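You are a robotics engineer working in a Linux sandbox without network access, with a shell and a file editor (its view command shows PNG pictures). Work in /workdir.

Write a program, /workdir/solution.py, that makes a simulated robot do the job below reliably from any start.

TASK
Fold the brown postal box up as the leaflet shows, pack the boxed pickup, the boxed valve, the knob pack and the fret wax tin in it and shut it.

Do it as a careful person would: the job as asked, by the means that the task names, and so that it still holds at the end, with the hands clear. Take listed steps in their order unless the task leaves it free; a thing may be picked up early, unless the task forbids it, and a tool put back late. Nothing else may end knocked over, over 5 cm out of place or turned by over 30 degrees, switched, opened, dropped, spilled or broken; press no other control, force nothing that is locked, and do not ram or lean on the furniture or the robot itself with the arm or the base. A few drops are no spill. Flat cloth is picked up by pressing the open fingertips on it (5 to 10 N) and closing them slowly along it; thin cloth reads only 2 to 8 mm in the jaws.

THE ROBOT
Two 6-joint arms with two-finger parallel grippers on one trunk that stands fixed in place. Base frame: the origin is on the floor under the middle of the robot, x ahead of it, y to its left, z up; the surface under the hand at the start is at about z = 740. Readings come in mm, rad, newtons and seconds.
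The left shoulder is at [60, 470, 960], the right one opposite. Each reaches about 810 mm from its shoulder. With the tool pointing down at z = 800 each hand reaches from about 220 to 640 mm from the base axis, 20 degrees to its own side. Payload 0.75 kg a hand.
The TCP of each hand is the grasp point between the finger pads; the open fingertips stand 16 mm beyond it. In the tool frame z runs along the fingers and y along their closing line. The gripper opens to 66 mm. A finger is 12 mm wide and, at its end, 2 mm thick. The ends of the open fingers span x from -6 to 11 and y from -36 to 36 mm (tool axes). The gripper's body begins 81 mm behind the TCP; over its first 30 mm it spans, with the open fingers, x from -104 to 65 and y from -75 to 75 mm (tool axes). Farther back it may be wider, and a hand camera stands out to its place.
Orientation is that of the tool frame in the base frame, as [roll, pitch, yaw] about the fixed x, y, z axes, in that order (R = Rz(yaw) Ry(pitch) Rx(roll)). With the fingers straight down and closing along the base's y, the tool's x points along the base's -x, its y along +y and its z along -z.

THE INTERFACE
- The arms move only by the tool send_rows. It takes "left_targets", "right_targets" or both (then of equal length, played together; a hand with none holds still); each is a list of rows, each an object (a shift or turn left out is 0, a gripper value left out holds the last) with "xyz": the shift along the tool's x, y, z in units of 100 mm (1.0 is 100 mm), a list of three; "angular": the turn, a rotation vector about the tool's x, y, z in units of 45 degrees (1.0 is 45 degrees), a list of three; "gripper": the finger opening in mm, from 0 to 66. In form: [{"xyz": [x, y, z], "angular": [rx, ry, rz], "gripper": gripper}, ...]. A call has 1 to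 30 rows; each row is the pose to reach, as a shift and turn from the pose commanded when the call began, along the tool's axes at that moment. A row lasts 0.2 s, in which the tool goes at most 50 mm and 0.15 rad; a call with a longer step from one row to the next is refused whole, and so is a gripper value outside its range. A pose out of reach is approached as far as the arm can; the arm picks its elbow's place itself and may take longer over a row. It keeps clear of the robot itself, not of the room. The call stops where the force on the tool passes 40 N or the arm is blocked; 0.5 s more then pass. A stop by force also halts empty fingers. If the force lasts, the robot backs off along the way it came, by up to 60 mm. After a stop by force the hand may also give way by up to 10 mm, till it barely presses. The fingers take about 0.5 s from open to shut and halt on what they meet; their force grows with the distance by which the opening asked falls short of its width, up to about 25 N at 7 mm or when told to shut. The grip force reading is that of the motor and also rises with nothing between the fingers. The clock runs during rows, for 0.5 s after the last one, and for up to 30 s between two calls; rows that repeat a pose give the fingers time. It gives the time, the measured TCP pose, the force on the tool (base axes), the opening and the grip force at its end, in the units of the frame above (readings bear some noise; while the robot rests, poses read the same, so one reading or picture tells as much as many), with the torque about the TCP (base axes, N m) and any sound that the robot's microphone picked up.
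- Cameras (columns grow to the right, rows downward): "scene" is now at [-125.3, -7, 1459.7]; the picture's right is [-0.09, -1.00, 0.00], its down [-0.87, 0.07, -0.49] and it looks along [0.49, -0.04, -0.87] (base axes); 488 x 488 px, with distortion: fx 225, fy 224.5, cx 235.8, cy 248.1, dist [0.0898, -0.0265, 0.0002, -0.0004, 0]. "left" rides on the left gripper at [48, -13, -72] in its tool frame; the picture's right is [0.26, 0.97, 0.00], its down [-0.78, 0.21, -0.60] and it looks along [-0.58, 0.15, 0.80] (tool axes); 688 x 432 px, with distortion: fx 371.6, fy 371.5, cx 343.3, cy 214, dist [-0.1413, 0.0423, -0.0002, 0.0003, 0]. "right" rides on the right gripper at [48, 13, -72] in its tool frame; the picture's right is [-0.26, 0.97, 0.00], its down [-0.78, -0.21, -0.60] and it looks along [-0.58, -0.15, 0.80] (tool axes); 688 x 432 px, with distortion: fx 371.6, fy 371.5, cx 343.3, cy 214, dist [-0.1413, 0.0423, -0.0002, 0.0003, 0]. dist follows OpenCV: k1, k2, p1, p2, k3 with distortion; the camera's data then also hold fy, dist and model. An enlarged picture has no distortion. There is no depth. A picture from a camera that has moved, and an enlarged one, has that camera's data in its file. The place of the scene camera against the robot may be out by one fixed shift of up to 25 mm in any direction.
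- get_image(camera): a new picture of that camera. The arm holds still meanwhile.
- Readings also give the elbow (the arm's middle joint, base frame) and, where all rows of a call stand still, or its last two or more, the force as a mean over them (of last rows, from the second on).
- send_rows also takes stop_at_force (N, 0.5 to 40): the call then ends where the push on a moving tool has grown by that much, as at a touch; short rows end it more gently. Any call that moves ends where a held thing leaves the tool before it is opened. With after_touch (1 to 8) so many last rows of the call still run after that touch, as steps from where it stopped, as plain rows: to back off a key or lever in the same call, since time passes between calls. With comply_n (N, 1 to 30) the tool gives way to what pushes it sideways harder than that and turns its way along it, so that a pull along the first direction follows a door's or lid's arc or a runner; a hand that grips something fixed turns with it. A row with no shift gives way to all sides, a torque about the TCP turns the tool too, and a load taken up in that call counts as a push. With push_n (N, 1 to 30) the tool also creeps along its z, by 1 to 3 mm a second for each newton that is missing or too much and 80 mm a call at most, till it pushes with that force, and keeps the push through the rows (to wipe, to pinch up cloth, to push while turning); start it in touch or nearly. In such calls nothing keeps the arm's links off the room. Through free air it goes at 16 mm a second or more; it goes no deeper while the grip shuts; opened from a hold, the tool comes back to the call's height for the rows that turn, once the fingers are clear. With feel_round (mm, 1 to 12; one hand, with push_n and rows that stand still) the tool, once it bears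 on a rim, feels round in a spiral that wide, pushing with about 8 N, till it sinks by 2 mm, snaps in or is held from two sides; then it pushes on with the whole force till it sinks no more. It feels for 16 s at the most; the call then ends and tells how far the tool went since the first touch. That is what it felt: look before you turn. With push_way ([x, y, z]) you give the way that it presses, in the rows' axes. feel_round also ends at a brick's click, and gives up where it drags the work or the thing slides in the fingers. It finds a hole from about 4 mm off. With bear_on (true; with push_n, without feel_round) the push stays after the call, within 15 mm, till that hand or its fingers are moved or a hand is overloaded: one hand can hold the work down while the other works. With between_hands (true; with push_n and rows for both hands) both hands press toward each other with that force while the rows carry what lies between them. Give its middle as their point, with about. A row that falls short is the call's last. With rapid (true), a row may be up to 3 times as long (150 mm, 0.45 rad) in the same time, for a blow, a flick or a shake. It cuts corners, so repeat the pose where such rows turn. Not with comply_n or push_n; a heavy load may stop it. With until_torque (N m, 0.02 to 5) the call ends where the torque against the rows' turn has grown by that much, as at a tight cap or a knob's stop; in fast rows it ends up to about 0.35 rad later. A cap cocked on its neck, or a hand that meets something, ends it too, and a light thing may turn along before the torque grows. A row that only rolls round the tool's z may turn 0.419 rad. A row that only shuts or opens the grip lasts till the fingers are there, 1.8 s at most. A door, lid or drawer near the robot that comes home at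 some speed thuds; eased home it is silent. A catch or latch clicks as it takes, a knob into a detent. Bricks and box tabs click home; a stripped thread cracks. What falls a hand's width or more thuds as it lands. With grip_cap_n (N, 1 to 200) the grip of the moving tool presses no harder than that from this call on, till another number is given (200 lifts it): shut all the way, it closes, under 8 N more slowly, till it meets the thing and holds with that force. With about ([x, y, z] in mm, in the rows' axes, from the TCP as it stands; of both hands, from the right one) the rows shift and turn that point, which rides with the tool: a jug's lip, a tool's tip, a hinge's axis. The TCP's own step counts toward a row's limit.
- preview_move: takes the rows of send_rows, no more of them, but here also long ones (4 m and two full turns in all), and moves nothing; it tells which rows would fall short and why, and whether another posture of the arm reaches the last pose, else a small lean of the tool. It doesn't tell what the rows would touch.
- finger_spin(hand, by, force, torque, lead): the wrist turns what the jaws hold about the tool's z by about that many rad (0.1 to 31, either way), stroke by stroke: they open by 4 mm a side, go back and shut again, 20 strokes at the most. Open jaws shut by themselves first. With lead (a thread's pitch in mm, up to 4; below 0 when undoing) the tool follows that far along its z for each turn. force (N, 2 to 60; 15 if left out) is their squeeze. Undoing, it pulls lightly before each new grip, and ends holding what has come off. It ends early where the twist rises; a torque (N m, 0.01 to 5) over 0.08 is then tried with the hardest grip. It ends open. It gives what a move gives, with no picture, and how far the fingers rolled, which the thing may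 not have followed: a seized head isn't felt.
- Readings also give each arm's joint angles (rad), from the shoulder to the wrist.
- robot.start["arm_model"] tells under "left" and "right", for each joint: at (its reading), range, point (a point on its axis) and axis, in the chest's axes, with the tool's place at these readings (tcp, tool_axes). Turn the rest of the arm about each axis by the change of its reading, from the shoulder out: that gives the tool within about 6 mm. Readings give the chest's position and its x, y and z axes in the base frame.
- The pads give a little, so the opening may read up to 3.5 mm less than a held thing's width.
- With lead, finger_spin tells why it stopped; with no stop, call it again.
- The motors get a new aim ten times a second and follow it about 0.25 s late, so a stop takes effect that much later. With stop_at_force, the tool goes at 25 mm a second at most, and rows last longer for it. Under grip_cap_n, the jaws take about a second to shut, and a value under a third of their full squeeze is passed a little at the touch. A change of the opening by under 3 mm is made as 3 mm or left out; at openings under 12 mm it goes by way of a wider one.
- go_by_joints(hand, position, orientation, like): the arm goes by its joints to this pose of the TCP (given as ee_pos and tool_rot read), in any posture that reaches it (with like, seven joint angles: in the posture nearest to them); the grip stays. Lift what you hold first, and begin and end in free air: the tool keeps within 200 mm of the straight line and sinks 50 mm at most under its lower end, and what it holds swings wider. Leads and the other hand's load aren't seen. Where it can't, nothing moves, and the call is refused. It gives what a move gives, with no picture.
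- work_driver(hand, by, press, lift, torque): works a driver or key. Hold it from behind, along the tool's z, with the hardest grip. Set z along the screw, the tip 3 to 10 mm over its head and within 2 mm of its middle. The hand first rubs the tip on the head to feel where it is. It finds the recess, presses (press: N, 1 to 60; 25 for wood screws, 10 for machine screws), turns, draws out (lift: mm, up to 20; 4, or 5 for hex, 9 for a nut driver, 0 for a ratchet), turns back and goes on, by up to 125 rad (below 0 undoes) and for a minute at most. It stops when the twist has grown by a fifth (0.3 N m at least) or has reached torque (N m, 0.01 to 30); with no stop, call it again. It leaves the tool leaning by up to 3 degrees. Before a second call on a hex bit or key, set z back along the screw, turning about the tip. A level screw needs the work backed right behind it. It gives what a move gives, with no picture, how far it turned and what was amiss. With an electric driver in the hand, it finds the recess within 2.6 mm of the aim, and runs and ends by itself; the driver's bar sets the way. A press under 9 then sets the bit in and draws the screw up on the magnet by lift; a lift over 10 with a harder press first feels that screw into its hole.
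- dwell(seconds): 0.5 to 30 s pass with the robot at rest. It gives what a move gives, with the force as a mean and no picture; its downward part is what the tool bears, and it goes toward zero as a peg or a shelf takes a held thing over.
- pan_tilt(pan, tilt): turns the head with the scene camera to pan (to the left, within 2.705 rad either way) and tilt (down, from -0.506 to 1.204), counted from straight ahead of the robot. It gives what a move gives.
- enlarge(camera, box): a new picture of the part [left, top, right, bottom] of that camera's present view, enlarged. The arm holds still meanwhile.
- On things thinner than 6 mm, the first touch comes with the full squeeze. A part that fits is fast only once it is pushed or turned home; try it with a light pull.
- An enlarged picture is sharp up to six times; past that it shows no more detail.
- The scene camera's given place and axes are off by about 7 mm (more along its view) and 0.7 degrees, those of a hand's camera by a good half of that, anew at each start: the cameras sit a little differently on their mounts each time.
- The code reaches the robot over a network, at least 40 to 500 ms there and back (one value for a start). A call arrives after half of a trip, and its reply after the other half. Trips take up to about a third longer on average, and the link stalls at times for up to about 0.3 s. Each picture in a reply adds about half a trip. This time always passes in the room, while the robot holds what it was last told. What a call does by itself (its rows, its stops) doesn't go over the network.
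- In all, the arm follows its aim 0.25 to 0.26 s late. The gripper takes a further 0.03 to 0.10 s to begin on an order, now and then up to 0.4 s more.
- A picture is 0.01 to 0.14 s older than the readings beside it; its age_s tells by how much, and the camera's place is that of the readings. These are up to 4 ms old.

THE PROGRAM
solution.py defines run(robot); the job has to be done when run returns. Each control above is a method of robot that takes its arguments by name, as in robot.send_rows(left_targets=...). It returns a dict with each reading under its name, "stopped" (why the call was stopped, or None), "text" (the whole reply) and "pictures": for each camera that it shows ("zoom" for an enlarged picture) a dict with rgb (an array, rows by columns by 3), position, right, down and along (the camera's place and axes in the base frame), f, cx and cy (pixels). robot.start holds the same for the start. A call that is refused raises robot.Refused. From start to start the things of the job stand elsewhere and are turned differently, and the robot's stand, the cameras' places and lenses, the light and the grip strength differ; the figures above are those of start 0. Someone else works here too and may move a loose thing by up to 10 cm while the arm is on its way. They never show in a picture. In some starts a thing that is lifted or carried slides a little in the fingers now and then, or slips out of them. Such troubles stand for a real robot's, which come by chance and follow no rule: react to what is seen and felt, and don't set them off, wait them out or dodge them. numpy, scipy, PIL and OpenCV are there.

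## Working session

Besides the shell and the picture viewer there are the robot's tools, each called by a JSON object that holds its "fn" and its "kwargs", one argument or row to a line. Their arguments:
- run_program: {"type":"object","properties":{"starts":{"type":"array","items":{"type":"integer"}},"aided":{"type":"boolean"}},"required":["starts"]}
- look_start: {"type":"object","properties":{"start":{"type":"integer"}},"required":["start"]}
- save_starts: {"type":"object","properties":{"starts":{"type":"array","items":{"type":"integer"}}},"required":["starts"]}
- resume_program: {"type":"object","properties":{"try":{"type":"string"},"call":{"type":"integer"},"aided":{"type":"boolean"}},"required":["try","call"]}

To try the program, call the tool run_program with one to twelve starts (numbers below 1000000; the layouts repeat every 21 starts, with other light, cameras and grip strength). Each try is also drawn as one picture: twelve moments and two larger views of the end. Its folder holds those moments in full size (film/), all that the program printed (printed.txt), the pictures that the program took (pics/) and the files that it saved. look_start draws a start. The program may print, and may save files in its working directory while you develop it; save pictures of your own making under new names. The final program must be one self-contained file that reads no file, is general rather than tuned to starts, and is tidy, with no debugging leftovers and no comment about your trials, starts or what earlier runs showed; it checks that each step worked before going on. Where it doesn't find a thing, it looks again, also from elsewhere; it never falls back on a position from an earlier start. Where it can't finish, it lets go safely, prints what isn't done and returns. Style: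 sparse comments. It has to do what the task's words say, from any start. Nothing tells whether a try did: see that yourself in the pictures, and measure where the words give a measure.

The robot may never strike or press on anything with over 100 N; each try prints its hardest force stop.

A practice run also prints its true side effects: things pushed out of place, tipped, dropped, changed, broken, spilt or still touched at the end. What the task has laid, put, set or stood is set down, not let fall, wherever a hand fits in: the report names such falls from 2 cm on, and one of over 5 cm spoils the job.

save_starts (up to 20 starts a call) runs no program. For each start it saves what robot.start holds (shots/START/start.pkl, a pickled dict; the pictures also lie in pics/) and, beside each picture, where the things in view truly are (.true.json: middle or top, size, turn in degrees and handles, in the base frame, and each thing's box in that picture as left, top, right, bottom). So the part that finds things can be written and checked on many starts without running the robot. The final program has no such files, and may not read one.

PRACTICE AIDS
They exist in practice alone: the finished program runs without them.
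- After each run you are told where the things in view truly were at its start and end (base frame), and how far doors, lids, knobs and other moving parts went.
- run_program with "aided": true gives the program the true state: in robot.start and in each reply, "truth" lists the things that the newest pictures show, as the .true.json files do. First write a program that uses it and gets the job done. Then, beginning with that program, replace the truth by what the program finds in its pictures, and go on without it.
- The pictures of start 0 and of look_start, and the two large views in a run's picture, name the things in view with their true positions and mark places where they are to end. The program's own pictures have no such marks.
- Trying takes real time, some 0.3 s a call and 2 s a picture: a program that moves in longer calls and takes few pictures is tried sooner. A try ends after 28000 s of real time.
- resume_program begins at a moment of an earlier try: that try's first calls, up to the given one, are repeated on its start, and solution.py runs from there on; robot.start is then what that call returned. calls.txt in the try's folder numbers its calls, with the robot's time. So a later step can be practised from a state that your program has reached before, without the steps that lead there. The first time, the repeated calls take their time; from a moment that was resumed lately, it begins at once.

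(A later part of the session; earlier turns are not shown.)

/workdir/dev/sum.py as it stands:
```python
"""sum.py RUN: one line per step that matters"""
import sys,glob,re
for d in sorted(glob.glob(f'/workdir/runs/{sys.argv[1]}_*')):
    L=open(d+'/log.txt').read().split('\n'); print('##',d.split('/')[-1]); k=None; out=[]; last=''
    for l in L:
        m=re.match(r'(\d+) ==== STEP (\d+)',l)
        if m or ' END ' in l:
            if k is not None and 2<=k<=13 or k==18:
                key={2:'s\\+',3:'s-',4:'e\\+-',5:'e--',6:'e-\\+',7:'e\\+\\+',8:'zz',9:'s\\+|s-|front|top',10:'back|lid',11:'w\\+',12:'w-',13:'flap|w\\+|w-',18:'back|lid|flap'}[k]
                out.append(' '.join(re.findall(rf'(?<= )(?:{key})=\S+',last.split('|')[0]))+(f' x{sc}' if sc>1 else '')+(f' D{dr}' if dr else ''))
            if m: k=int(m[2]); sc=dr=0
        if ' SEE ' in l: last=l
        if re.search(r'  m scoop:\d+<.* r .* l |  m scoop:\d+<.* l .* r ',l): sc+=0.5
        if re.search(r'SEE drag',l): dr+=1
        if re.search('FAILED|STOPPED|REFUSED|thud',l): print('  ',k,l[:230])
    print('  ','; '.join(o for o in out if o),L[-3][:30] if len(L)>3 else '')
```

{"fn": "run_program", "kwargs": {
  "starts": [26,37,38,39,40,28],
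  "aided": true
}}

```text
start 26: the program ran to its end; ended at 1149 s after 531 calls; force stops 0; side effects: none; picture: runs/050_start26/film.png
truly, at the start (base frame, mm): brown postal box middle [444.0, -43.0, 741.0], turned 29.0 degrees; boxed pickup middle [383.0, -380.0, 752.0], turned -9.0 degrees; brown postal box inside top [443.0, -42.0, 743.0], turned 29.0 degrees; boxed valve middle [557.0, -446.0, 753.0], turned -97.0 degrees; knob pack middle [526.0, 279.0, 751.0], turned -14.0 degrees; fret wax tin middle [525.0, 382.0, 750.0], turned 53.0 degrees; brown postal box lid middle [340.0, 141.0, 741.0], turned to -0.0 degrees (shut 90.0, open 0.0); brown postal box right lid wing middle [437.0, 199.0, 741.0], turned to 0.0 degrees (shut 90.0, open 0.0); brown postal box lid flap middle [292.0, 226.0, 741.0], turned to 0.0 degrees (shut 90.0, open 0.0); brown postal box back wall middle [391.0, 51.0, 741.0], turned to -0.0 degrees (shut 90.0, open 0.0); brown postal box right back ear middle [499.0, 111.0, 741.0], turned to 0.0 degrees (shut 90.0, open 0.0); brown postal box left lid wing middle [241.0, 88.0, 741.0], turned to 0.0 degrees (shut 90.0, open 0.0); brown postal box left front ear middle [390.0, -197.0, 741.0], turned to -0.0 degrees (shut 90.0, open 0.0); brown postal box inner wall middle [527.0, -189.0, 741.0], turned to -0.0 degrees (shut 90.0, open 0.0); brown postal box left back ear middle [284.0, -10.0, 741.0], turned to 0.0 degrees (shut 90.0, open 0.0); brown postal box wall top middle [512.0, -164.0, 741.0], turned to -0.0 degrees (shut 90.0, open 0.0)
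truly, at the end (base frame, mm): brown postal box middle [417.0, -28.0, 741.0], turned 2.0 degrees; fret wax tin middle [373.0, -57.0, 753.0], turned -38.0 degrees; brown postal box wall top middle [420.0, -106.0, 795.0], turned to 79.8 degrees (shut 90.0, open 0.0); brown postal box left front ear middle [353.0, -109.0, 768.0], turned to 89.6 degrees (shut 90.0, open 0.0); brown postal box front wall middle [420.0, -109.0, 768.0], turned to 89.6 degrees (shut 90.0, open 0.0); brown postal box inner wall middle [420.0, -102.0, 770.0], turned to 99.3 degrees (shut 90.0, open 0.0); brown postal box lid flap middle [420.0, -98.0, 766.0], turned to 86.0 degrees (shut 90.0, open 0.0); brown postal box left back ear middle [346.0, 48.0, 768.0], turned to 89.5 degrees (shut 90.0, open 0.0); brown postal box back wall middle [413.0, 55.0, 768.0], turned to 88.5 degrees (shut 90.0, open 0.0)
truly, parts that move: brown postal box lid turns from 90 (shut) to 0 (open) degrees: -0 at the start, -1 to 94 on the way, 94 at the end; brown postal box right lid wing turns from 90 (shut) to 0 (open) degrees: 0 at the start, 0 to 145.1 on the way, 88.1 at the end; brown postal box lid flap turns from 90 (shut) to 0 (open) degrees: 0 at the start, -23.3 to 131.6 on the way, 86 at the end; brown postal box back wall turns from 90 (shut) to 0 (open) degrees: -0 at the start, -1.6 to 90.5 on the way, 88.5 at the end; brown postal box right back ear turns from 90 (shut) to 0 (open) degrees: 0 at the start, -26.4 to 151.7 on the way, 86.2 at the end; brown postal box left lid wing turns from 90 (shut) to 0 (open) degrees: 0 at the start, 0 to 142.9 on the way, 88.1 at the end; brown postal box left front ear turns from 90 (shut) to 0 (open) degrees: -0 at the start, -43.7 to 155.6 on the way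, 89.6 at the end; brown postal box inner wall turns from 90 (shut) to 0 (open) degrees: -0 at the start, -0 to 127.8 on the way, 99.3 at the end
ALL DONE

start 37: the program ran to its end; ended at 1754 s after 733 calls; force stops 0; side effects: none; picture: runs/050_start37/film.png
truly, at the start (base frame, mm): brown postal box middle [447.0, -45.0, 741.0], turned 20.0 degrees; boxed pickup middle [358.0, -459.0, 752.0], turned 180.0 degrees; brown postal box inside top [446.0, -43.0, 743.0], turned 20.0 degrees; boxed valve middle [514.0, -291.0, 753.0], turned 4.0 degrees; knob pack middle [365.0, 344.0, 751.0], turned -173.0 degrees; fret wax tin middle [641.0, 356.0, 750.0], turned -39.0 degrees; brown postal box left side middle [331.0, -87.0, 741.0], turned to 0.0 degrees (shut 90.0, open 0.0); brown postal box left front ear middle [368.0, -188.0, 741.0], turned to -0.0 degrees (shut 90.0, open 0.0); brown postal box front wall middle [484.0, -147.0, 741.0], turned to -0.0 degrees (shut 90.0, open 0.0); brown postal box left lid wing middle [269.0, 119.0, 741.0], turned to 0.0 degrees (shut 90.0, open 0.0); brown postal box left back ear middle [295.0, 15.0, 741.0], turned to 0.0 degrees (shut 90.0, open 0.0); brown postal box wall top middle [494.0, -175.0, 741.0], turned to -0.0 degrees (shut 90.0, open 0.0); brown postal box inner wall middle [504.0, -203.0, 741.0], turned to -0.0 degrees (shut 90.0, open 0.0); brown postal box lid middle [376.0, 154.0, 741.0], turned to 0.0 degrees (shut 90.0, open 0.0); brown postal box back wall middle [410.0, 57.0, 741.0], turned to -0.0 degrees (shut 90.0, open 0.0); brown postal box lid flap middle [342.0, 246.0, 741.0], turned to 0.0 degrees (shut 90.0, open 0.0)
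truly, at the end (base frame, mm): brown postal box middle [413.0, -26.0, 741.0], turned 1.0 degrees; fret wax tin middle [369.0, -52.0, 753.0], turned -129.0 degrees; brown postal box wall top middle [414.0, -104.0, 795.0], turned to 79.0 degrees (shut 90.0, open 0.0); brown postal box left front ear middle [347.0, -105.0, 768.0], turned to 89.6 degrees (shut 90.0, open 0.0); brown postal box front wall middle [414.0, -108.0, 768.0], turned to 89.6 degrees (shut 90.0, open 0.0); brown postal box inner wall middle [414.0, -101.0, 770.0], turned to 100.1 degrees (shut 90.0, open 0.0); brown postal box lid flap middle [414.0, -96.0, 766.0], turned to 85.4 degrees (shut 90.0, open 0.0); brown postal box left back ear middle [344.0, 51.0, 768.0], turned to 89.5 degrees (shut 90.0, open 0.0); brown postal box back wall middle [411.0, 57.0, 768.0], turned to 88.0 degrees (shut 90.0, open 0.0)
truly, parts that move: brown postal box left side turns from 90 (shut) to 0 (open) degrees: 0 at the start, 0 to 149.2 on the way, 89.7 at the end; brown postal box left front ear turns from 90 (shut) to 0 (open) degrees: -0 at the start, -38.4 to 156.7 on the way, 89.6 at the end; brown postal box front wall turns from 90 (shut) to 0 (open) degrees: -0 at the start, -0.1 to 90.5 on the way, 89.6 at the end; brown postal box left lid wing turns from 90 (shut) to 0 (open) degrees: 0 at the start, 0 to 143.9 on the way, 88.1 at the end; brown postal box left back ear turns from 90 (shut) to 0 (open) degrees: 0 at the start, -38.3 to 152.4 on the way, 89.5 at the end; brown postal box wall top turns from 90 (shut) to 0 (open) degrees: -0 at the start, -0 to 81.1 on the way, 79 at the end; brown postal box inner wall turns from 90 (shut) to 0 (open) degrees: -0 at the start, -0 to 128.9 on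 the way, 100.1 at the end; brown postal box lid turns from 90 (shut) to 0 (open) degrees: 0 at the start, -3.8 to 94.5 on the way, 94.5 at the end
fold a side up: the box does not come to the working place
fold a side up: the box does not come to the working place
ALL DONE

start 38: the program ran to its end; ended at 1214 s after 530 calls; force stops 0; side effects: none; picture: runs/050_start38/film.png
truly, at the start (base frame, mm): brown postal box middle [450.0, -105.0, 741.0], turned 31.0 degrees; boxed pickup middle [517.0, -353.0, 752.0], turned 29.0 degrees; brown postal box inside top [449.0, -104.0, 743.0], turned 31.0 degrees; boxed valve middle [293.0, -435.0, 753.0], turned -174.0 degrees; knob pack middle [408.0, 415.0, 751.0], turned 120.0 degrees; fret wax tin middle [274.0, 315.0, 750.0], turned -165.0 degrees; brown postal box left side middle [344.0, -168.0, 741.0], turned to 0.0 degrees (shut 90.0, open 0.0); brown postal box left front ear middle [400.0, -261.0, 741.0], turned to -0.0 degrees (shut 90.0, open 0.0); brown postal box lid middle [342.0, 76.0, 741.0], turned to 0.0 degrees (shut 90.0, open 0.0); brown postal box lid flap middle [292.0, 161.0, 741.0], turned to 0.0 degrees (shut 90.0, open 0.0); brown postal box front wall middle [506.0, -198.0, 741.0], turned to -0.0 degrees (shut 90.0, open 0.0); brown postal box right lid wing middle [437.0, 137.0, 741.0], turned to 0.0 degrees (shut 90.0, open 0.0); brown postal box left back ear middle [290.0, -76.0, 741.0], turned to 0.0 degrees (shut 90.0, open 0.0); brown postal box wall top middle [521.0, -224.0, 741.0], turned to -0.0 degrees (shut 90.0, open 0.0); brown postal box left lid wing middle [244.0, 22.0, 741.0], turned to 0.0 degrees (shut 90.0, open 0.0); brown postal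 box back wall middle [395.0, -12.0, 741.0], turned to -0.0 degrees (shut 90.0, open 0.0)
truly, at the end (base frame, mm): brown postal box middle [410.0, -25.0, 741.0], turned 0.0 degrees; fret wax tin middle [367.0, -52.0, 753.0], turned -45.0 degrees; brown postal box wall top middle [410.0, -103.0, 795.0], turned to 78.3 degrees (shut 90.0, open 0.0); brown postal box left front ear middle [343.0, -103.0, 768.0], turned to 89.6 degrees (shut 90.0, open 0.0); brown postal box front wall middle [410.0, -107.0, 768.0], turned to 89.6 degrees (shut 90.0, open 0.0); brown postal box inner wall middle [410.0, -100.0, 770.0], turned to 100.8 degrees (shut 90.0, open 0.0); brown postal box lid flap middle [410.0, -95.0, 766.0], turned to 85.3 degrees (shut 90.0, open 0.0); brown postal box left back ear middle [343.0, 54.0, 768.0], turned to 89.5 degrees (shut 90.0, open 0.0); brown postal box back wall middle [410.0, 58.0, 768.0], turned to 87.9 degrees (shut 90.0, open 0.0)
truly, parts that move: brown postal box left side turns from 90 (shut) to 0 (open) degrees: 0 at the start, 0 to 147.3 on the way, 89.7 at the end; brown postal box left front ear turns from 90 (shut) to 0 (open) degrees: -0 at the start, -29.4 to 156.5 on the way, 89.6 at the end; brown postal box lid turns from 90 (shut) to 0 (open) degrees: 0 at the start, -0.8 to 94.5 on the way, 94.5 at the end; brown postal box lid flap turns from 90 (shut) to 0 (open) degrees: 0 at the start, -23.6 to 131.3 on the way, 85.3 at the end; brown postal box front wall turns from 90 (shut) to 0 (open) degrees: -0 at the start, -0.1 to 90.5 on the way, 89.6 at the end; brown postal box right lid wing turns from 90 (shut) to 0 (open) degrees: 0 at the start, 0 to 144.8 on the way, 88.1 at the end; brown postal box left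 back ear turns from 90 (shut) to 0 (open) degrees: 0 at the start, -29.3 to 156.1 on the way, 89.5 at the end; brown postal box wall top turns from 90 (shut) to 0 (open) degrees: -0 at the start, -0 to 80.2 on the way, 78.3 at the end
ALL DONE

start 39: the program ran to its end; ended at 813 s after 516 calls; force stops 0; side effects: none; picture: runs/050_start39/film.png
truly, at the start (base frame, mm): brown postal box middle [405.0, 0.0, 741.0], turned 21.0 degrees; boxed pickup middle [563.0, -388.0, 752.0], turned -151.0 degrees; brown postal box inside top [404.0, 1.0, 743.0], turned 21.0 degrees; boxed valve middle [399.0, -364.0, 753.0], turned -116.0 degrees; knob pack middle [602.0, 240.0, 751.0], turned -64.0 degrees; fret wax tin middle [454.0, 378.0, 750.0], turned 112.0 degrees; brown postal box left front ear middle [328.0, -144.0, 741.0], turned to -0.0 degrees (shut 90.0, open 0.0); brown postal box wall top middle [454.0, -129.0, 741.0], turned to -0.0 degrees (shut 90.0, open 0.0); brown postal box inner wall middle [464.0, -157.0, 741.0], turned to -0.0 degrees (shut 90.0, open 0.0); brown postal box front wall middle [443.0, -101.0, 741.0], turned to -0.0 degrees (shut 90.0, open 0.0); brown postal box left side middle [290.0, -44.0, 741.0], turned to 0.0 degrees (shut 90.0, open 0.0); brown postal box right front ear middle [558.0, -57.0, 741.0], turned to -0.0 degrees (shut 90.0, open 0.0); brown postal box lid middle [330.0, 198.0, 741.0], turned to -0.0 degrees (shut 90.0, open 0.0); brown postal box back wall middle [367.0, 101.0, 741.0], turned to -0.0 degrees (shut 90.0, open 0.0); brown postal box left lid wing middle [224.0, 161.0, 741.0], turned to 0.0 degrees (shut 90.0, open 0.0); brown postal box left back ear middle [252.0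, 57.0, 741.0], turned to 0.0 degrees (shut 90.0, open 0.0)
truly, at the end (base frame, mm): brown postal box middle [405.0, 0.0, 741.0], turned 21.0 degrees; boxed pickup middle [563.0, -388.0, 752.0], turned -151.0 degrees; brown postal box inside top [404.0, 1.0, 743.0], turned 21.0 degrees; boxed valve middle [400.0, -379.0, 753.0], turned -150.0 degrees; knob pack middle [602.0, 240.0, 751.0], turned -64.0 degrees; fret wax tin middle [454.0, 378.0, 750.0], turned 112.0 degrees; brown postal box right lid wing middle [434.0, 240.0, 741.0], turned to 0.0 degrees (shut 90.0, open 0.0); brown postal box lid flap middle [295.0, 290.0, 741.0], turned to 0.0 degrees (shut 90.0, open 0.0); brown postal box right back ear middle [482.0, 144.0, 741.0], turned to 0.0 degrees (shut 90.0, open 0.0); brown postal box lid middle [330.0, 198.0, 741.0], turned to -0.0 degrees (shut 90.0, open 0.0); brown postal box back wall middle [367.0, 101.0, 741.0], turned to -0.0 degrees (shut 90.0, open 0.0); brown postal box right side middle [520.0, 43.0, 741.0], turned to 0.0 degrees (shut 90.0, open 0.0); brown postal box left front ear middle [328.0, -144.0, 741.0], turned to -0.0 degrees (shut 90.0, open 0.0); brown postal box left lid wing middle [224.0, 161.0, 741.0], turned to 0.0 degrees (shut 90.0, open 0.0); brown postal box inner wall middle [464.0, -157.0, 741.0], turned to -0.0 degrees (shut 90.0, open 0.0); brown postal box wall top middle [454.0, -129.0, 741.0], turned to -0.0 degrees (shut 90.0, open 0.0)
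truly, parts that move: brown postal box left front ear turns from 90 (shut) to 0 (open) degrees: -0 at the start, -0 to -0 on the way, -0 at the end; brown postal box wall top turns from 90 (shut) to 0 (open) degrees: -0 at the start, -0 to -0 on the way, -0 at the end; brown postal box inner wall turns from 90 (shut) to 0 (open) degrees: -0 at the start, -0 to -0 on the way, -0 at the end; brown postal box front wall turns from 90 (shut) to 0 (open) degrees: -0 at the start, -0 to -0 on the way, -0 at the end; brown postal box left side turns from 90 (shut) to 0 (open) degrees: 0 at the start, 0 to 0 on the way, 0 at the end; brown postal box right front ear turns from 90 (shut) to 0 (open) degrees: -0 at the start, -0 to -0 on the way, -0 at the end; brown postal box lid turns from 90 (shut) to 0 (open) degrees: -0 at the start, -0 to -0 on the way, -0 at the end; brown postal box back wall turns from 90 (shut) to 0 (open) degrees: -0 at the start, -0 to -0 on the way, -0 at the end
make room: things are still in the way
make room: things are still in the way
make room: things are still in the way
make room: things are still in the way
GAVE UP at 1 make room

start 40: the program ran to its end; ended at 1344 s after 665 calls; force stops 0; side effects: none; picture: runs/050_start40/film.png
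truly, at the start (base frame, mm): brown postal box middle [390.0, -38.0, 741.0], turned 9.0 degrees; boxed pickup middle [339.0, -355.0, 752.0], turned -54.0 degrees; brown postal box inside top [390.0, -36.0, 743.0], turned 9.0 degrees; boxed valve middle [447.0, -406.0, 753.0], turned 4.0 degrees; knob pack middle [553.0, 210.0, 751.0], turned -66.0 degrees; fret wax tin middle [512.0, 415.0, 750.0], turned -96.0 degrees; brown postal box inner wall middle [416.0, -204.0, 741.0], turned to -0.0 degrees (shut 90.0, open 0.0); brown postal box wall top middle [411.0, -175.0, 741.0], turned to -0.0 degrees (shut 90.0, open 0.0); brown postal box front wall middle [406.0, -145.0, 741.0], turned to -0.0 degrees (shut 90.0, open 0.0); brown postal box left front ear middle [285.0, -163.0, 741.0], turned to -0.0 degrees (shut 90.0, open 0.0); brown postal box lid middle [358.0, 171.0, 741.0], turned to 0.0 degrees (shut 90.0, open 0.0); brown postal box back wall middle [373.0, 69.0, 741.0], turned to -0.0 degrees (shut 90.0, open 0.0); brown postal box left lid wing middle [246.0, 157.0, 741.0], turned to 0.0 degrees (shut 90.0, open 0.0); brown postal box left back ear middle [252.0, 49.0, 741.0], turned to 0.0 degrees (shut 90.0, open 0.0); brown postal box left side middle [268.0, -57.0, 741.0], turned to 0.0 degrees (shut 90.0, open 0.0); brown postal box right lid wing middle [468.0, 191.0, 741.0], turned to 0.0 degrees (shut 90.0, open 0.0)
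truly, at the end (base frame, mm): brown postal box middle [422.0, -32.0, 741.0], turned 1.0 degrees; boxed pickup middle [472.0, -22.0, 755.0], turned -88.0 degrees; brown postal box inside top [422.0, -30.0, 743.0], turned 1.0 degrees; boxed valve middle [427.0, -11.0, 756.0], turned -93.0 degrees; knob pack middle [376.0, 3.0, 754.0], turned -90.0 degrees; fret wax tin middle [512.0, 415.0, 750.0], turned -96.0 degrees; leaflet middle [737.0, -129.0, 873.0], turned -86.0 degrees; brown postal box right front ear middle [491.0, -110.0, 769.0], turned to 89.6 degrees (shut 90.0, open 0.0); brown postal box lid flap middle [419.0, 258.0, 778.0], turned to 78.2 degrees (shut 90.0, open 0.0); brown postal box wall top middle [423.0, -110.0, 795.0], turned to 78.5 degrees (shut 90.0, open 0.0); brown postal box front wall middle [423.0, -114.0, 768.0], turned to 89.6 degrees (shut 90.0, open 0.0); brown postal box inner wall middle [423.0, -107.0, 770.0], turned to 100.6 degrees (shut 90.0, open 0.0); brown postal box left lid wing middle [326.0, 180.0, 770.0], turned to 85.1 degrees (shut 90.0, open 0.0); brown postal box right side middle [520.0, -31.0, 768.0], turned to 88.7 degrees (shut 90.0, open 0.0); brown postal box lid middle [420.0, 179.0, 750.0], turned to 2.1 degrees (shut 90.0, open 0.0); brown postal box right lid wing middle [513.0, 182.0, 770.0], turned to 86.8 degrees (shut 90.0, open 0.0)
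truly, parts that move: brown postal box inner wall turns from 90 (shut) to 0 (open) degrees: -0 at the start, -0 to 127.1 on the way, 100.6 at the end; brown postal box wall top turns from 90 (shut) to 0 (open) degrees: -0 at the start, -0 to 80.2 on the way, 78.5 at the end; brown postal box front wall turns from 90 (shut) to 0 (open) degrees: -0 at the start, -0.1 to 90.5 on the way, 89.6 at the end; brown postal box left front ear turns from 90 (shut) to 0 (open) degrees: -0 at the start, -50.5 to 157 on the way, 89.6 at the end; brown postal box lid turns from 90 (shut) to 0 (open) degrees: 0 at the start, -0.2 to 16.7 on the way, 2.1 at the end; brown postal box back wall turns from 90 (shut) to 0 (open) degrees: -0 at the start, -1.9 to 90.4 on the way, 2.5 at the end; brown postal box left lid wing turns from 90 (shut) to 0 (open) degrees: 0 at the start, 0 to 142.8 on the way, 85.1 at the end; brown postal box left back ear turns from 90 (shut) to 0 (open) degrees: 0 at the start, -50.5 to 153.4 on the way, 87 at the end
pack the knob pack: the knob pack is not in the box
pack the knob pack: the knob pack is not in the box
pack the knob pack: the knob pack is not in the box
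pack the knob pack: the knob pack is not in the box
GAVE UP at 16 pack the knob pack

start 28: the program ran to its end; ended at 1174 s after 544 calls; force stops 0; side effects: none; picture: runs/050_start28/film.png
truly, at the start (base frame, mm): brown postal box middle [336.0, -80.0, 741.0], turned -27.0 degrees; boxed pickup middle [390.0, -394.0, 752.0], turned -38.0 degrees; brown postal box inside top [336.0, -78.0, 743.0], turned -27.0 degrees; boxed valve middle [507.0, -339.0, 753.0], turned 124.0 degrees; knob pack middle [354.0, 298.0, 751.0], turned -29.0 degrees; fret wax tin middle [540.0, 320.0, 750.0], turned 53.0 degrees; brown postal box left lid wing middle [334.0, 163.0, 741.0], turned to 0.0 degrees (shut 90.0, open 0.0); brown postal box left back ear middle [276.0, 73.0, 741.0], turned to 0.0 degrees (shut 90.0, open 0.0); brown postal box lid middle [433.0, 108.0, 741.0], turned to 0.0 degrees (shut 90.0, open 0.0); brown postal box back wall middle [385.0, 17.0, 741.0], turned to -0.0 degrees (shut 90.0, open 0.0); brown postal box right front ear middle [395.0, -232.0, 741.0], turned to -0.0 degrees (shut 90.0, open 0.0); brown postal box right side middle [445.0, -136.0, 741.0], turned to 0.0 degrees (shut 90.0, open 0.0); brown postal box front wall middle [286.0, -176.0, 741.0], turned to -0.0 degrees (shut 90.0, open 0.0); brown postal box wall top middle [272.0, -202.0, 741.0], turned to -0.0 degrees (shut 90.0, open 0.0); brown postal box inner wall middle [258.0, -228.0, 741.0], turned to -0.0 degrees (shut 90.0, open 0.0); brown postal box left side middle [226.0, -23.0, 741.0], turned to 0.0 degrees (shut 90.0, open 0.0)
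truly, at the end (base frame, mm): brown postal box middle [414.0, -22.0, 741.0], turned -1.0 degrees; fret wax tin middle [372.0, -48.0, 753.0], turned -11.0 degrees; brown postal box wall top middle [412.0, -100.0, 795.0], turned to 78.7 degrees (shut 90.0, open 0.0); brown postal box front wall middle [412.0, -103.0, 768.0], turned to 89.6 degrees (shut 90.0, open 0.0); brown postal box inner wall middle [412.0, -96.0, 770.0], turned to 100.4 degrees (shut 90.0, open 0.0); brown postal box lid flap middle [412.0, -92.0, 766.0], turned to 85.5 degrees (shut 90.0, open 0.0); brown postal box back wall middle [415.0, 61.0, 768.0], turned to 88.1 degrees (shut 90.0, open 0.0)
truly, parts that move: brown postal box left lid wing turns from 90 (shut) to 0 (open) degrees: 0 at the start, 0 to 143.8 on the way, 88.1 at the end; brown postal box left back ear turns from 90 (shut) to 0 (open) degrees: 0 at the start, -49.4 to 153.6 on the way, 89.5 at the end; brown postal box lid turns from 90 (shut) to 0 (open) degrees: 0 at the start, -3.2 to 94.4 on the way, 94.4 at the end; brown postal box back wall turns from 90 (shut) to 0 (open) degrees: -0 at the start, -1.5 to 90.5 on the way, 88.1 at the end; brown postal box right front ear turns from 90 (shut) to 0 (open) degrees: -0 at the start, -28 to 156.3 on the way, 89.6 at the end; brown postal box right side turns from 90 (shut) to 0 (open) degrees: 0 at the start, 0 to 146.9 on the way, 89.7 at the end; brown postal box front wall turns from 90 (shut) to 0 (open) degrees: -0 at the start, -0.1 to 90.5 on the way, 89.6 at the end; brown postal box wall top turns from 90 (shut) to 0 (open) degrees: -0 at the start, -0 to 80.7 on the way, 78.7 at the end
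fold a wing in: a wing has sprung back
ALL DONE
```

```bash
cd /workdir/dev; python3 sum.py 050 | cut -c1-260; cd ../runs; for s in 26 37 38 40 28; do grep -E "PROBE|see_front" 050_start$s/log.txt | grep -v "  m " | sed 's/s+=.*e-+=[0-9()]*//; s/ s-=.*//' | cut -c1-150; done | head -12
```

```text
## 050_start26
   s+=88 D7; s-=89; e+-=91 D2; e--=90; e-+=89(86); e++=89(86); s+=90 s-=90 front=89 top=86(80); back=41 lid=4; w+=85; w-=86; flap=79 w+=85 w-=86; back=88 lid=89 530 END t=1148
## 050_start28
   11 378 FAILED a wing has sprung back | fold_wing:1370
   s+=89 D3; s-=90; e+-=91 D3; e--=91; e-+=91(88); e++=90(86); s+=90 s-=90 front=89 top=86(79); back=41 lid=5; w+=88; w-=87; flap=78 w+=88 w-=87; back=88 lid=90 543 END t=1173
## 050_start37
   2 191 FAILED the box does not come to the working place | fold_side:1137 pin:818 square_up:847
   2 293 FAILED the box does not come to the working place | fold_side:1137 pin:818 square_up:847
   s+=88 D36; s-=90; e+-=92 D2; e--=91(89); e-+=89; e++=90(87); s+=90 s-=90 front=89 top=86(80); back=41 lid=4; w+=85; w-=87; flap=78 w+=85 w-=87; back=88 lid=90 732 END t=1752
## 050_start38
   s+=88 D3; s-=88; e+-=93(91) D2; e--=91(89); e-+=91(89); e++=91(88); s+=90 s-=90 front=89 top=86(79); back=42 lid=3; w+=85; w-=87; flap=78 w+=85 w-=87; back=88 lid=89 529 END t=1213
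## 050_start39
   1 175 FAILED things are still in the way | clear_way:1069
   1 288 FAILED things are still in the way | clear_way:1069
   1 401 FAILED things are still in the way | clear_way:1069
   1 514 FAILED things are still in the way | clear_way:1069
    515 END t=813
## 050_start40
   16 492 FAILED the knob pack is not in the box | pack:1098
   16 549 FAILED the knob pack is not in the box | pack:1098
   16 606 FAILED the knob pack is not in the box | pack:1098
   16 663 FAILED the knob pack is not in the box | pack:1098
   s+=87(85) D3; s-=91; e+-=90 D2; e--=90; e-+=90(88); e++=92(89); s+=90 s-=90 front=89 top=86(79); back=41 lid=5; w+=85; w-=86; flap=78 w+=85 w-=86 664 END t=1344
308 PROBE crease_inner_wall:1247<fold_front:1306 top=12.3 inner=96.7
310 PROBE crease_inner_wall:1250<fold_front:1306 top=10.3 inner=99.4
312 PROBE crease_inner_wall:1252<fold_front:1306 front=34.8 top=8.6 inner=64.9
317 SEE inspect:809<see_front:1213 [404.5 -35.5] -0.2 err[-0.1 -3.1] -0.5  inner=57 front=22 top=9(7) 
342 SEE inspect:809<see_front:1213 [408.2 -35.3] 1.0 err[-0.2 -3.5] -0.5  inner=90(99) front=89 top=86(80) 
509 PROBE crease_inner_wall:1247<fold_front:1306 top=14.4 inner=94.3
511 PROBE crease_inner_wall:1250<fold_front:1306 top=12.2 inner=97.3
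513 PROBE crease_inner_wall:1252<fold_front:1306 front=34.9 top=10.3 inner=63.0
518 SEE inspect:809<see_front:1213 [402.9 -34.2] 0.2 err[-4.2 -4.6] -0.6  inner=57 front=21(22) top=11(8) 
543 SEE inspect:809<see_front:1213 [406.7 -33.6] 1.0 err[-4.2 -4.9] -0.6  inner=90(100) front=89 top=86(80) 
303 PROBE crease_inner_wall:1247<fold_front:1306 top=11.3 inner=96.6
305 PROBE crease_inner_wall:1250<fold_front:1306 top=9.7 inner=99.5
```

```bash
cd /workdir/runs; echo 39; awk '/STEP 1 /{f=1} f' 050_start39/log.txt | cut -c1-170 | head -42
```

```text
39
53 ==== STEP 1 make room t=115 cpu=9
55 SEE clear_way:1063<logged:1571 [406.5   2.9] 20.7 err[1.6 2.9] -0.0  
55 FIND clear_way:1064<logged:1571 boxed pickup [ 566.9 -384.4] 30 true [ 563. -388.  752.] 29
55 FIND clear_way:1064<logged:1571 boxed valve [ 401.7 -361.8] 63 true [ 399. -364.  753.] 64
55 FIND clear_way:1064<logged:1571 knob pack [604.1 243.3] 115 true [602. 240. 751.] 116
55 FIND clear_way:1064<logged:1571 fret wax tin [456.8 381.2] 0 true [454. 378. 750.] 112
57   m transit:286<swing:743 r [-131. -337.  112.] e[-0.  -0.3 -0.1] g66.0/66 F[-7. -0.  0.]
58 FIND aim_at:966<carry:982 boxed valve [ 400.7 -361.8] 64 true [ 399. -364.  753.] 64
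59   m carry:987<set_aside:1056 r [-124. -329.   46.] e[ 1.2 -1.   2.9] g48.1/48 F[-3. -1.  3.]
60   m carry:988<set_aside:1056 r [-135. -339.    9.] e[-0.5  0.6 -0.2] g48.1/48 F[1. 0. 2.]
61   m carry:990<set_aside:1056 r [-135. -339.    9.] e[-1.3 -0.3 -1.3] g26.8/0 F[-2.  0.  4.]
63   m carry:996<set_aside:1056 r [-135. -339.   17.] e[-1.9 -0.3 -1.3] g26.8/0 F[ 5.  0. -5.]
64   m bring:1015<carry:998 r [-135. -339.   57.] e[1.3 0.2 0.1] g26.8/0 F[-1.  0. -5.]
65   m transit:286<bring:1016 r [-138. -353.   57.] e[ 1.4  0.2 -1. ] g26.8/0 F[-7. -0.  1.]
66 SEE carry:999<set_aside:1056 [406.5   2.9] 20.7 err[1.5 2.8] -0.1  
67   m lower:1022<carry:1001 r [-138. -353.   57.] e[ 1.   0.7 -0.8] g26.8/0 F[-6. -0.  1.]
68   m lower:1023<carry:1001 r [-138. -353.   11.] e[-1.2 -0.2 -0.7] g26.8/0 F[-3.  1.  3.]
69   m let_go:1028<carry:1011 r [-138. -353.   11.] e[-2.  -0.4 -2.1] g32.8/33 F[-4.  1.  3.]
70   m let_go:1029<carry:1011 r [-129. -351.   84.] e[1.1 1.4 0.7] g32.8/33 F[ 1.  1. -4.]
71   m swing:742<aside:751 r [-129. -351.  120.] e[ 0.8  1.2 -0.1] g32.8/33 F[-1. -0. -4.]
74 SEE clear_way:1063<logged:1571 [406.5   2.9] 20.7 err[1.6 3. ] -0.0  
74 FIND clear_way:1064<logged:1571 boxed pickup [ 567.  -384.3] 30 true [ 563. -388.  752.] 29
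74 FIND clear_way:1064<logged:1571 boxed valve [ 403.1 -376.5] 30 true [ 400. -379.  753.] 30
74 FIND clear_way:1064<logged:1571 knob pack [604.2 242.6] 115 true [602. 240. 751.] 116
74 FIND clear_way:1064<logged:1571 fret wax tin [456.7 381.3] 0 true [454. 378. 750.] 112
76   m transit:286<swing:743 l [185. 335. 112.] e[-0.9 -0.  -1.1] g66.0/66 F[-8.  5. -1.]
77 FIND aim_at:966<carry:982 fret wax tin None true [454. 378. 750.] 112
78   m swing:742<aside:751 l [185. 335. 120.] e[-1.1 -0.8 -0.5] g66.0/66 F[-1.  0. -3.]
81 SEE clear_way:1063<logged:1571 [406.5   2.9] 20.7 err[1.6 2.9] -0.0  
81 FIND clear_way:1064<logged:1571 boxed pickup [ 567.1 -384.5] 30 true [ 563. -388.  752.] 29
81 FIND clear_way:1064<logged:1571 boxed valve [ 403.2 -376.5] 29 true [ 400. -379.  753.] 30
81 FIND clear_way:1064<logged:1571 knob pack [604.5 241.8] 116 true [602. 240. 751.] 116
81 FIND clear_way:1064<logged:1571 fret wax tin [457.  381.2] 0 true [454. 378. 750.] 112
83   m transit:286<swing:743 l [185. 334. 112.] e[-0.7 -1.  -2.3] g66.0/66 F[-8.  5.  0.]
84 FIND aim_at:966<carry:982 fret wax tin None true [454. 378. 750.] 112
85   m swing:742<aside:751 l [185. 334. 120.] e[ 0.4 -1.7 -0.5] g66.0/66 F[-1.  0. -5.]
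88 SEE clear_way:1063<logged:1571 [406.5   2.9] 20.7 err[1.6 2.9] -0.0  
88 FIND clear_way:1064<logged:1571 boxed pickup [ 567.3 -384.4] 30 true [ 563. -388.  752.] 29
88 FIND clear_way:1064<logged:1571 boxed valve [ 403.2 -376.6] 29 true [ 400. -379.  753.] 30
88 FIND clear_way:1064<logged:1571 knob pack [603.8 243.1] 116 true [602. 240. 751.] 116
88 FIND clear_way:1064<logged:1571 fret wax tin [457.1 381.2] 0 true [454. 378. 750.] 112
90   m transit:286<swing:743 l [185. 334. 112.] e[-1.9 -1.2 -2.8] g66.0/66 F[-8.  5. -0.]
```

```bash
cd /workdir/runs; echo 40; awk '/STEP 16 /{f=1} f' 050_start40/log.txt | sed 's/s+=.*e-+=[0-9()]*//' | cut -c1-170 | head -48 | grep -v "  m \(swing\|bring\|let_go\)"; echo 37; awk '/STEP 2 /{f=1} f' 050_start37/log.txt | grep -E "drag|square" | cut -c1-190 | head -30; ls 050_start39/pics | head -80 | tr '\n' ' '
```

```text
40
424 ==== STEP 16 pack the knob pack t=949 cpu=44
425 FIND find_anywhere:932<pack:1082 knob pack [585.2 308.2] 149 true [592. 307. 751.] 150
426 SEE pack:1088<logged:1571 [415.8 -31.9] 1.0 err[-7.2  0.1] 0.3 back=0(2) lid=0(2) 
428   m transit:286<swing:743 l [140. 359.  97.] e[ 1.4  1.6 -2.9] g65.9/66 F[-6.  3.  1.]
429 FIND aim_at:966<carry:982 knob pack [583.6 307.1] 150 true [592. 307. 751.] 150
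430   m carry:987<pack:1097 l [161. 344.  46.] e[ 0.4  0.7 -2.3] g61.9/62 F[-3.  1.  2.]
431   m carry:988<pack:1097 l [173. 336.   9.] e[ 0.4  0.4 -2.4] g61.9/62 F[-7.  2.  3.]
432   m carry:990<pack:1097 l [173. 336.   9.] e[ 1.9 -0.5 -3. ] g40.5/0 F[-4.  1.  2.]
434   m carry:996<pack:1097 l [173. 336.  17.] e[ 2.4 -2.1  1. ] g40.5/0 F[ 9. -3. -4.]
436   m transit:286<bring:1016 l [-44.  35. 100.] e[-0.8  0.  -4.6] g40.5/0 F[-5.  9. -0.]
437 SEE carry:999<pack:1097 [415.8 -31.9] 0.9 err[-7.   0.1] 0.3 back=0(2) lid=0 
438   m lower:1022<carry:1001 l [-44.  35. 100.] e[-1.5 -0.9 -4.3] g40.5/0 F[0. 0. 0.]
439   m lower:1023<carry:1001 l [-44.  35.  11.] e[-1.7 -0.3 -1.4] g40.5/0 F[-5.  7.  6.]
444 FIND find_anywhere:932<pack:1082 knob pack [652.6  59.1] 8 true [376.   3. 754.] 90
445 SEE pack:1088<logged:1571 [415.5 -31.7] 0.8 err[-6.8 -0. ] 0.5 back=0(2) lid=0(2) 
448   m transit:286<swing:743 l [222.  97. 109.] e[-0.9  1.1 -5.8] g65.9/66 F[-7.  6.  1.]
449 FIND aim_at:966<slide:973 knob pack [695.5  59.8] 4 true [376.   3. 754.] 90
453 FIND find_anywhere:932<pack:1082 knob pack [ 678.6 -318.7] 169 true [376.   3. 754.] 90
454 SEE pack:1088<logged:1571 [415.5 -31.7] 0.8 err[-6.8 -0. ] 0.5 back=0(2) lid=0(2) 
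456   m transit:286<swing:743 r [ 219. -282.   97.] e[-0.5  3.5 -2.5] g65.9/66 F[-10.  -3.   1.]
457 FIND aim_at:966<carry:982 knob pack [ 670.1 -320. ] 90 true [376.   3. 754.] 90
460 FIND find_anywhere:932<pack:1082 knob pack [ 679.  -318.9] 169 true [376.   3. 754.] 90
461 SEE pack:1088<logged:1571 [415.5 -31.7] 0.8 err[-6.8 -0. ] 0.5 back=0(2) lid=0(2) 
463   m transit:286<swing:743 r [ 219. -283.   97.] e[-0.2 -0.7 -5. ] g65.9/66 F[-9. -3.  2.]
464 FIND aim_at:966<carry:982 knob pack [ 669.5 -319.3] 91 true [376.   3. 754.] 90
467 FIND find_anywhere:932<pack:1082 knob pack [ 678.1 -319.1] 171 true [376.   3. 754.] 90
468 SEE pack:1088<logged:1571 [415.5 -31.7] 0.8 err[-6.8 -0. ] 0.5 back=0(2) lid=0(2) 
470   m transit:286<swing:743 r [ 218. -284.   97.] e[ 1.2  0.9 -4.5] g65.9/66 F[-9. -3.  2.]
471 FIND aim_at:966<carry:982 knob pack [ 669.2 -319.1] 92 true [376.   3. 754.] 90
474 FIND find_anywhere:932<pack:1082 knob pack [ 678.5 -329.5] 170 true [376.   3. 754.] 90
475 SEE pack:1088<logged:1571 [415.5 -31.7] 0.9 err[-6.8 -0. ] 0.5 back=0(2) lid=0(2) 
477   m transit:286<swing:743 r [ 218. -294.   97.] e[-0.8 -3.1 -2.8] g65.9/66 F[-9. -3.  1.]
478 FIND aim_at:966<carry:982 knob pack [ 675.5 -318.1] 78 true [376.   3. 754.] 90
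481 FIND find_anywhere:932<pack:1082 knob pack [ 678.  -319.3] 173 true [376.   3. 754.] 90
482 SEE pack:1088<logged:1571 [415.5 -31.7] 0.9 err[-6.8 -0. ] 0.5 back=0(2) lid=0(2) 
484   m transit:286<swing:743 r [ 218. -286.   97.] e[ 1.9  0.2 -2.3] g65.9/66 F[-9. -4. -0.]
485 FIND aim_at:966<carry:982 knob pack [ 672.7 -318.2] 82 true [376.   3. 754.] 90
488 FIND find_anywhere:932<pack:1082 knob pack [ 677.9 -328.9] 171 true [376.   3. 754.] 90
37
96 SEE square_up:842<pin:818 [442.7 -49.7] 19.3 err[-4.2 -4.8] -0.5  
102 SEE clear_way:1063<square_up:845 [442.8 -49.8] 19.3 err[-4.3 -4.8] -0.5  
102 FIND clear_way:1064<square_up:845 boxed pickup [ 351.9 -462.5] 179 true [ 358. -459.  752.] 0
102 FIND clear_way:1064<square_up:845 boxed valve [ 523.5 -308. ] 61 true [ 529. -302.  753.] 61
102 FIND clear_way:1064<square_up:845 knob pack [370.  441.5] 178 true [369. 446. 751.] 0
102 FIND clear_way:1064<square_up:845 fret wax tin [643.  349.2] 0 true [641. 356. 750.] 141
103   m transit:286<drag:866 r [-34. -20. 100.] e[-1.6 -0.1 -1.5] g0.0/0 F[-7. -2.  1.] l [ 25. 160. 100.] e[-0.5  1.4 -0.3] g0.0/0 F[-4.  6.  2.]
104 SEE drag:867<square_up:846 [442.7 -49.7] 19.3 err[-4.2 -4.8] -0.4  
105   m drag:868<square_up:846 r [-34. -20.  13.] e[-0.3  1.4 -0.6] g0.0/0 F[-5. -2.  4.] l [ 25. 160.  13.] e[ 0.7  0.5 -0.8] g0.0/0 F[-4.  4.  3.]
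106   m drag:869<square_up:846 r [-34. -20.   3.] e[-0.2  2.3 -0.3] g0.0/0 F[-1. -2. 12.] l [ 25. 160.   3.] e[ 1.  -0.3 -1.5] g0.0/0 F[-2.  3. 11.]
107   m drag:878<square_up:846 r [-58.  22.   3.] e[-5.3  1.6 -0.2] g0.0/0 F[7. 1. 1.] l [ 58. 172.   3.] e[-1.1  0.6 -1.3] g0.0/0 F[-10.   5.  13.]
108 SEE drag:880<square_up:846 [437.7 -33.8] 10.9 err[-4.1 -4.8] -0.5  
109   m drag:878<square_up:846 r [-80.  18.   3.] e[-5.2  1.3 -0.4] g0.0/0 F[7. 1. 2.] l [ 43. 163.   3.] e[ 1.3  0.7 -1.1] g0.0/0 F[-12.   6.  12.]
110 SEE drag:880<square_up:846 [435.9 -30.6] 7.7 err[-3.9 -4.5] -0.4  
111   m drag:878<square_up:846 r [-97.  26.   3.] e[-4.5 -0.8  0.1] g0.0/0 F[6. 1. 1.] l [ 36. 161.   3.] e[ 1.1  0.9 -0.9] g0.0/0 F[-6.  6. 12.]
112 SEE drag:880<square_up:846 [433.6 -30.6] 6.7 err[-4.2 -4.6] -0.5  
113   m drag:883<square_up:846 r [-95.  24.   3.] e[-3.9 -1.5  0.5] g0.0/0 F[-1. -0. -2.] l [ 36. 161.   3.] e[ 0.5  0.3 -0.8] g0.0/0 F[-5.  4.  4.]
114   m drag:884<square_up:846 r [-95.  24.  11.] e[-3.7 -0.7 -3.5] g0.0/0 F[ 2.  3. -6.] l [ 36. 161.  11.] e[-0.6  0.9 -2.3] g0.0/0 F[ 6. -5. -6.]
115   m drag:885<square_up:846 r [-95.  24. 100.] e[ 1.6 -0.6 -2.1] g0.0/0 F[-1. -1. -4.] l [ 36. 161. 100.] e[-1.5 -1.6 -2.7] g0.0/0 F[ 1. -0. -5.]
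120 SEE square_up:842<pin:818 [433.4 -31.1] 6.7 err[-4.3 -4.9] -0.6  
126 SEE clear_way:1063<square_up:845 [433.5 -31.1] 6.7 err[-4.3 -5. ] -0.6  
126 FIND clear_way:1064<square_up:845 boxed pickup [ 351.8 -462.3] 0 true [ 358. -459.  752.] 0
126 FIND clear_way:1064<square_up:845 boxed valve [ 523.5 -307.9] 61 true [ 529. -302.  753.] 61
126 FIND clear_way:1064<square_up:845 knob pack [370.3 441.6] 179 true [369. 446. 751.] 0
126 FIND clear_way:1064<square_up:845 fret wax tin [643. 349.] 0 true [641. 356. 750.] 141
127   m transit:286<drag:866 r [-21. -20. 100.] e[-1.9 -1.8 -1.7] g0.0/0 F[-6. -3.  1.] l [  0. 160. 100.] e[ 0.5  0.2 -1.3] g0.0/0 F[-6.  4.  2.]
128 SEE drag:867<square_up:846 [433.4 -31.1] 6.7 err[-4.3 -4.9] -0.5  
129   m drag:868<square_up:846 r [-21. -20.  13.] e[-1.1  0.1 -1.8] g0.0/0 F[-5. -4.  3.] l [  0. 160.  13.] e[ 0.9 -0.1 -0.8] g0.0/0 F[-4.  3.  3.]
130   m drag:869<square_up:846 r [-21. -20.   3.] e[ 0.5  1.5 -0.8] g0.0/0 F[ 3.  0. 11.] l [  0. 160.   3.] e[ 2.3  0.2 -1.3] g0.0/0 F[-2.  3. 10.]
131   m drag:878<square_up:846 r [-41. -12.   3.] e[-5.4  0.8  0.3] g0.0/0 F[9. 3. 2.] l [  1. 164.   3.] e[-0.4  2.  -0.8] g0.0/0 F[ 6. -8.  3.]
000_left.json 000_left.png 000_right.json 000_right.png 000_scene.json 000_scene.png 004_scene.json 004_scene.png 005_zoom.json 005_zoom.png 006_zoom.json 006_zoom.png 009_left.json 009_left.png 011_left.json 011_left.png 015_left.json 015_left.png 017_left.json 017_left.png 021_left.json 021_left.png 024_left.json 024_left.png 027_left.json 027_left.png 029_left.json 029_left.png 032_left.json 032_left.png 035_left.json 035_left.png 039_right.json 039_right.png 041_right.json 041_right.png 045_right.json 045_right.png 047_right.json 047_right.png 051_right.json 051_right.png 054_right.json 054_right.png 057_right.json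 057_right.png 059_right.json 059_right.png 062_right.json 062_right.png 064_right.json 064_right.png 067_zoom.json 067_zoom.png 068_zoom.json 068_zoom.png 069_zoom.json 069_zoom.png 070_zoom.json 070_zoom.png 071_zoom.json 071_zoom.png 075_right.json 075_right.png 080_right.json 080_right.png 084_zoom.json 084_zoom.png 093_zoom.json 093_zoom.png 094_zoom.json 094_zoom.png 097_left.json 097_left.png 101_zoom.json 101_zoom.png 102_zoom.json 102_zoom.png 105_left.json 105_left.png 
```

```bash
cd /workdir/runs; awk '/STEP 2 /{f=1} /STEP 3 /{f=0} f' 050_start37/log.txt | grep -E "SEE (drag:880|square)" | awk '{printf "%s %s %s %s %s | ", $1,$4,$5,$6,$7} END{print ""}' | cut -c1-1800; ls 050_start40/pics | grep png | tail -70 | head -30 | tr '\n' ' '; ls 050_start37/pics | grep png | sed -n 36,60p | tr '\n' ' '; cd ../dev; cat mont.py
```

```text
96 [442.7 -49.7] 19.3 err[-4.2 | 108 [437.7 -33.8] 10.9 err[-4.1 | 110 [435.9 -30.6] 7.7 err[-3.9 | 112 [433.6 -30.6] 6.7 err[-4.2 | 120 [433.4 -31.1] 6.7 err[-4.3 | 132 [426.3 -25.9] 4.9 err[-4. | 134 [422.5 -26.6] 4.3 err[-3.8 | 136 [422.2 -27. ] 4.1 | 144 [422.3 -27.2] 4.1 err[-4. | 156 [422. -27.2] 3.9 err[-4.1 | 158 [422. -27.2] 3.8 err[-4.1 | 160 [422. -27.4] 3.7 err[-4.1 | 168 [421.9 -27.3] 3.7 err[-4.1 | 180 [421.9 -27.3] 3.5 err[-3.9 | 182 [421.8 -27.4] 3.4 err[-4. | 184 [421.7 -27.5] 3.3 err[-3.9 | 198 [421.8 -27.4] 3.2 err[-4.1 | 210 [421.8 -27.1] 3.1 err[-4. | 212 [421.7 -27.2] 3.1 err[-4. | 214 [421.7 -27.3] 3.0 err[-4.2 | 222 [421.7 -27.4] 2.9 err[-4.4 | 234 [421.9 -27.2] 2.9 err[-4. | 236 [421.8 -27.1] 2.8 err[-3.9 | 238 [421.8 -27.2] 2.8 err[-3.8 | 246 [421.6 -27.4] 2.8 err[-4.1 | 258 [421.6 -27.2] 2.7 err[-4. | 260 [421.5 -27.2] 2.7 err[-4. | 262 [421.5 -27.3] 2.7 err[-3.9 | 270 [421.4 -27.6] 2.6 err[-4. | 282 [421.3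 -27.6] 2.5 err[-4.1 | 284 [421.3 -27.6] 2.5 err[-4.1 | 286 [421.3 -27.6] 2.5 err[-3.8 | 300 [421.7 -27.9] 2.4 err[-4.1 | 312 [421. -28.] 2.1 err[-4.2 | 314 [420.3 -27.8] 2.0 err[-3.9 | 316 [420.1 -27.6] 2.0 err[-4.2 | 324 [420.3 -28. ] 1.9 | 
557_zoom.png 558_zoom.png 562_right.png 565_zoom.png 566_zoom.png 569_right.png 572_zoom.png 573_zoom.png 576_right.png 579_zoom.png 580_zoom.png 583_right.png 586_zoom.png 587_zoom.png 590_right.png 593_zoom.png 594_zoom.png 597_right.png 601_zoom.png 602_zoom.png 605_right.png 609_zoom.png 610_zoom.png 613_right.png 616_zoom.png 617_zoom.png 620_right.png 623_zoom.png 624_zoom.png 627_right.png 097_zoom.png 101_left.png 105_left.png 110_zoom.png 118_zoom.png 119_zoom.png 123_zoom.png 129_zoom.png 130_zoom.png 132_zoom.png 137_zoom.png 139_zoom.png 141_zoom.png 150_zoom.png 156_zoom.png 157_zoom.png 159_zoom.png 163_zoom.png 166_zoom.png 168_zoom.png 177_zoom.png 182_zoom.png 183_zoom.png 186_zoom.png 190_zoom.png import sys,cv2,numpy as np
def mont(files,out,cols=3,h=600):
    a=[]
    for f in files:
        x=cv2.imread(f) if isinstance(f,str) else f
        x=cv2.resize(x,(int(x.shape[1]*h/x.shape[0]),h),interpolation=cv2.INTER_CUBIC if h>x.shape[0] else cv2.INTER_AREA)
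        if isinstance(f,str): cv2.putText(x,f.split('/')[-1][:-4],(4,18),0,0.6,(0,255,255),2)
        a.append(x)
    rows=[np.hstack(a[i:i+cols]) for i in range(0,len(a),cols)]
    W=max(r.shape[1] for r in rows)
    cv2.imwrite(out,np.vstack([np.pad(r,((0,0),(0,W-r.shape[1]),(0,0))) for r in rows]))
if __name__=='__main__':
    mont(sys.argv[3:],'/workdir/pics/m.png',int(sys.argv[1]),int(sys.argv[2]))
```

```bash
cd /workdir/dev; python3 mont.py 2 430 ../runs/050_start39/pics/105_left.png ../runs/050_start40/pics/557_zoom.png ../runs/050_start37/pics/159_zoom.png ../runs/050_start40/pics/562_right.png
```

```text
(no output)
```

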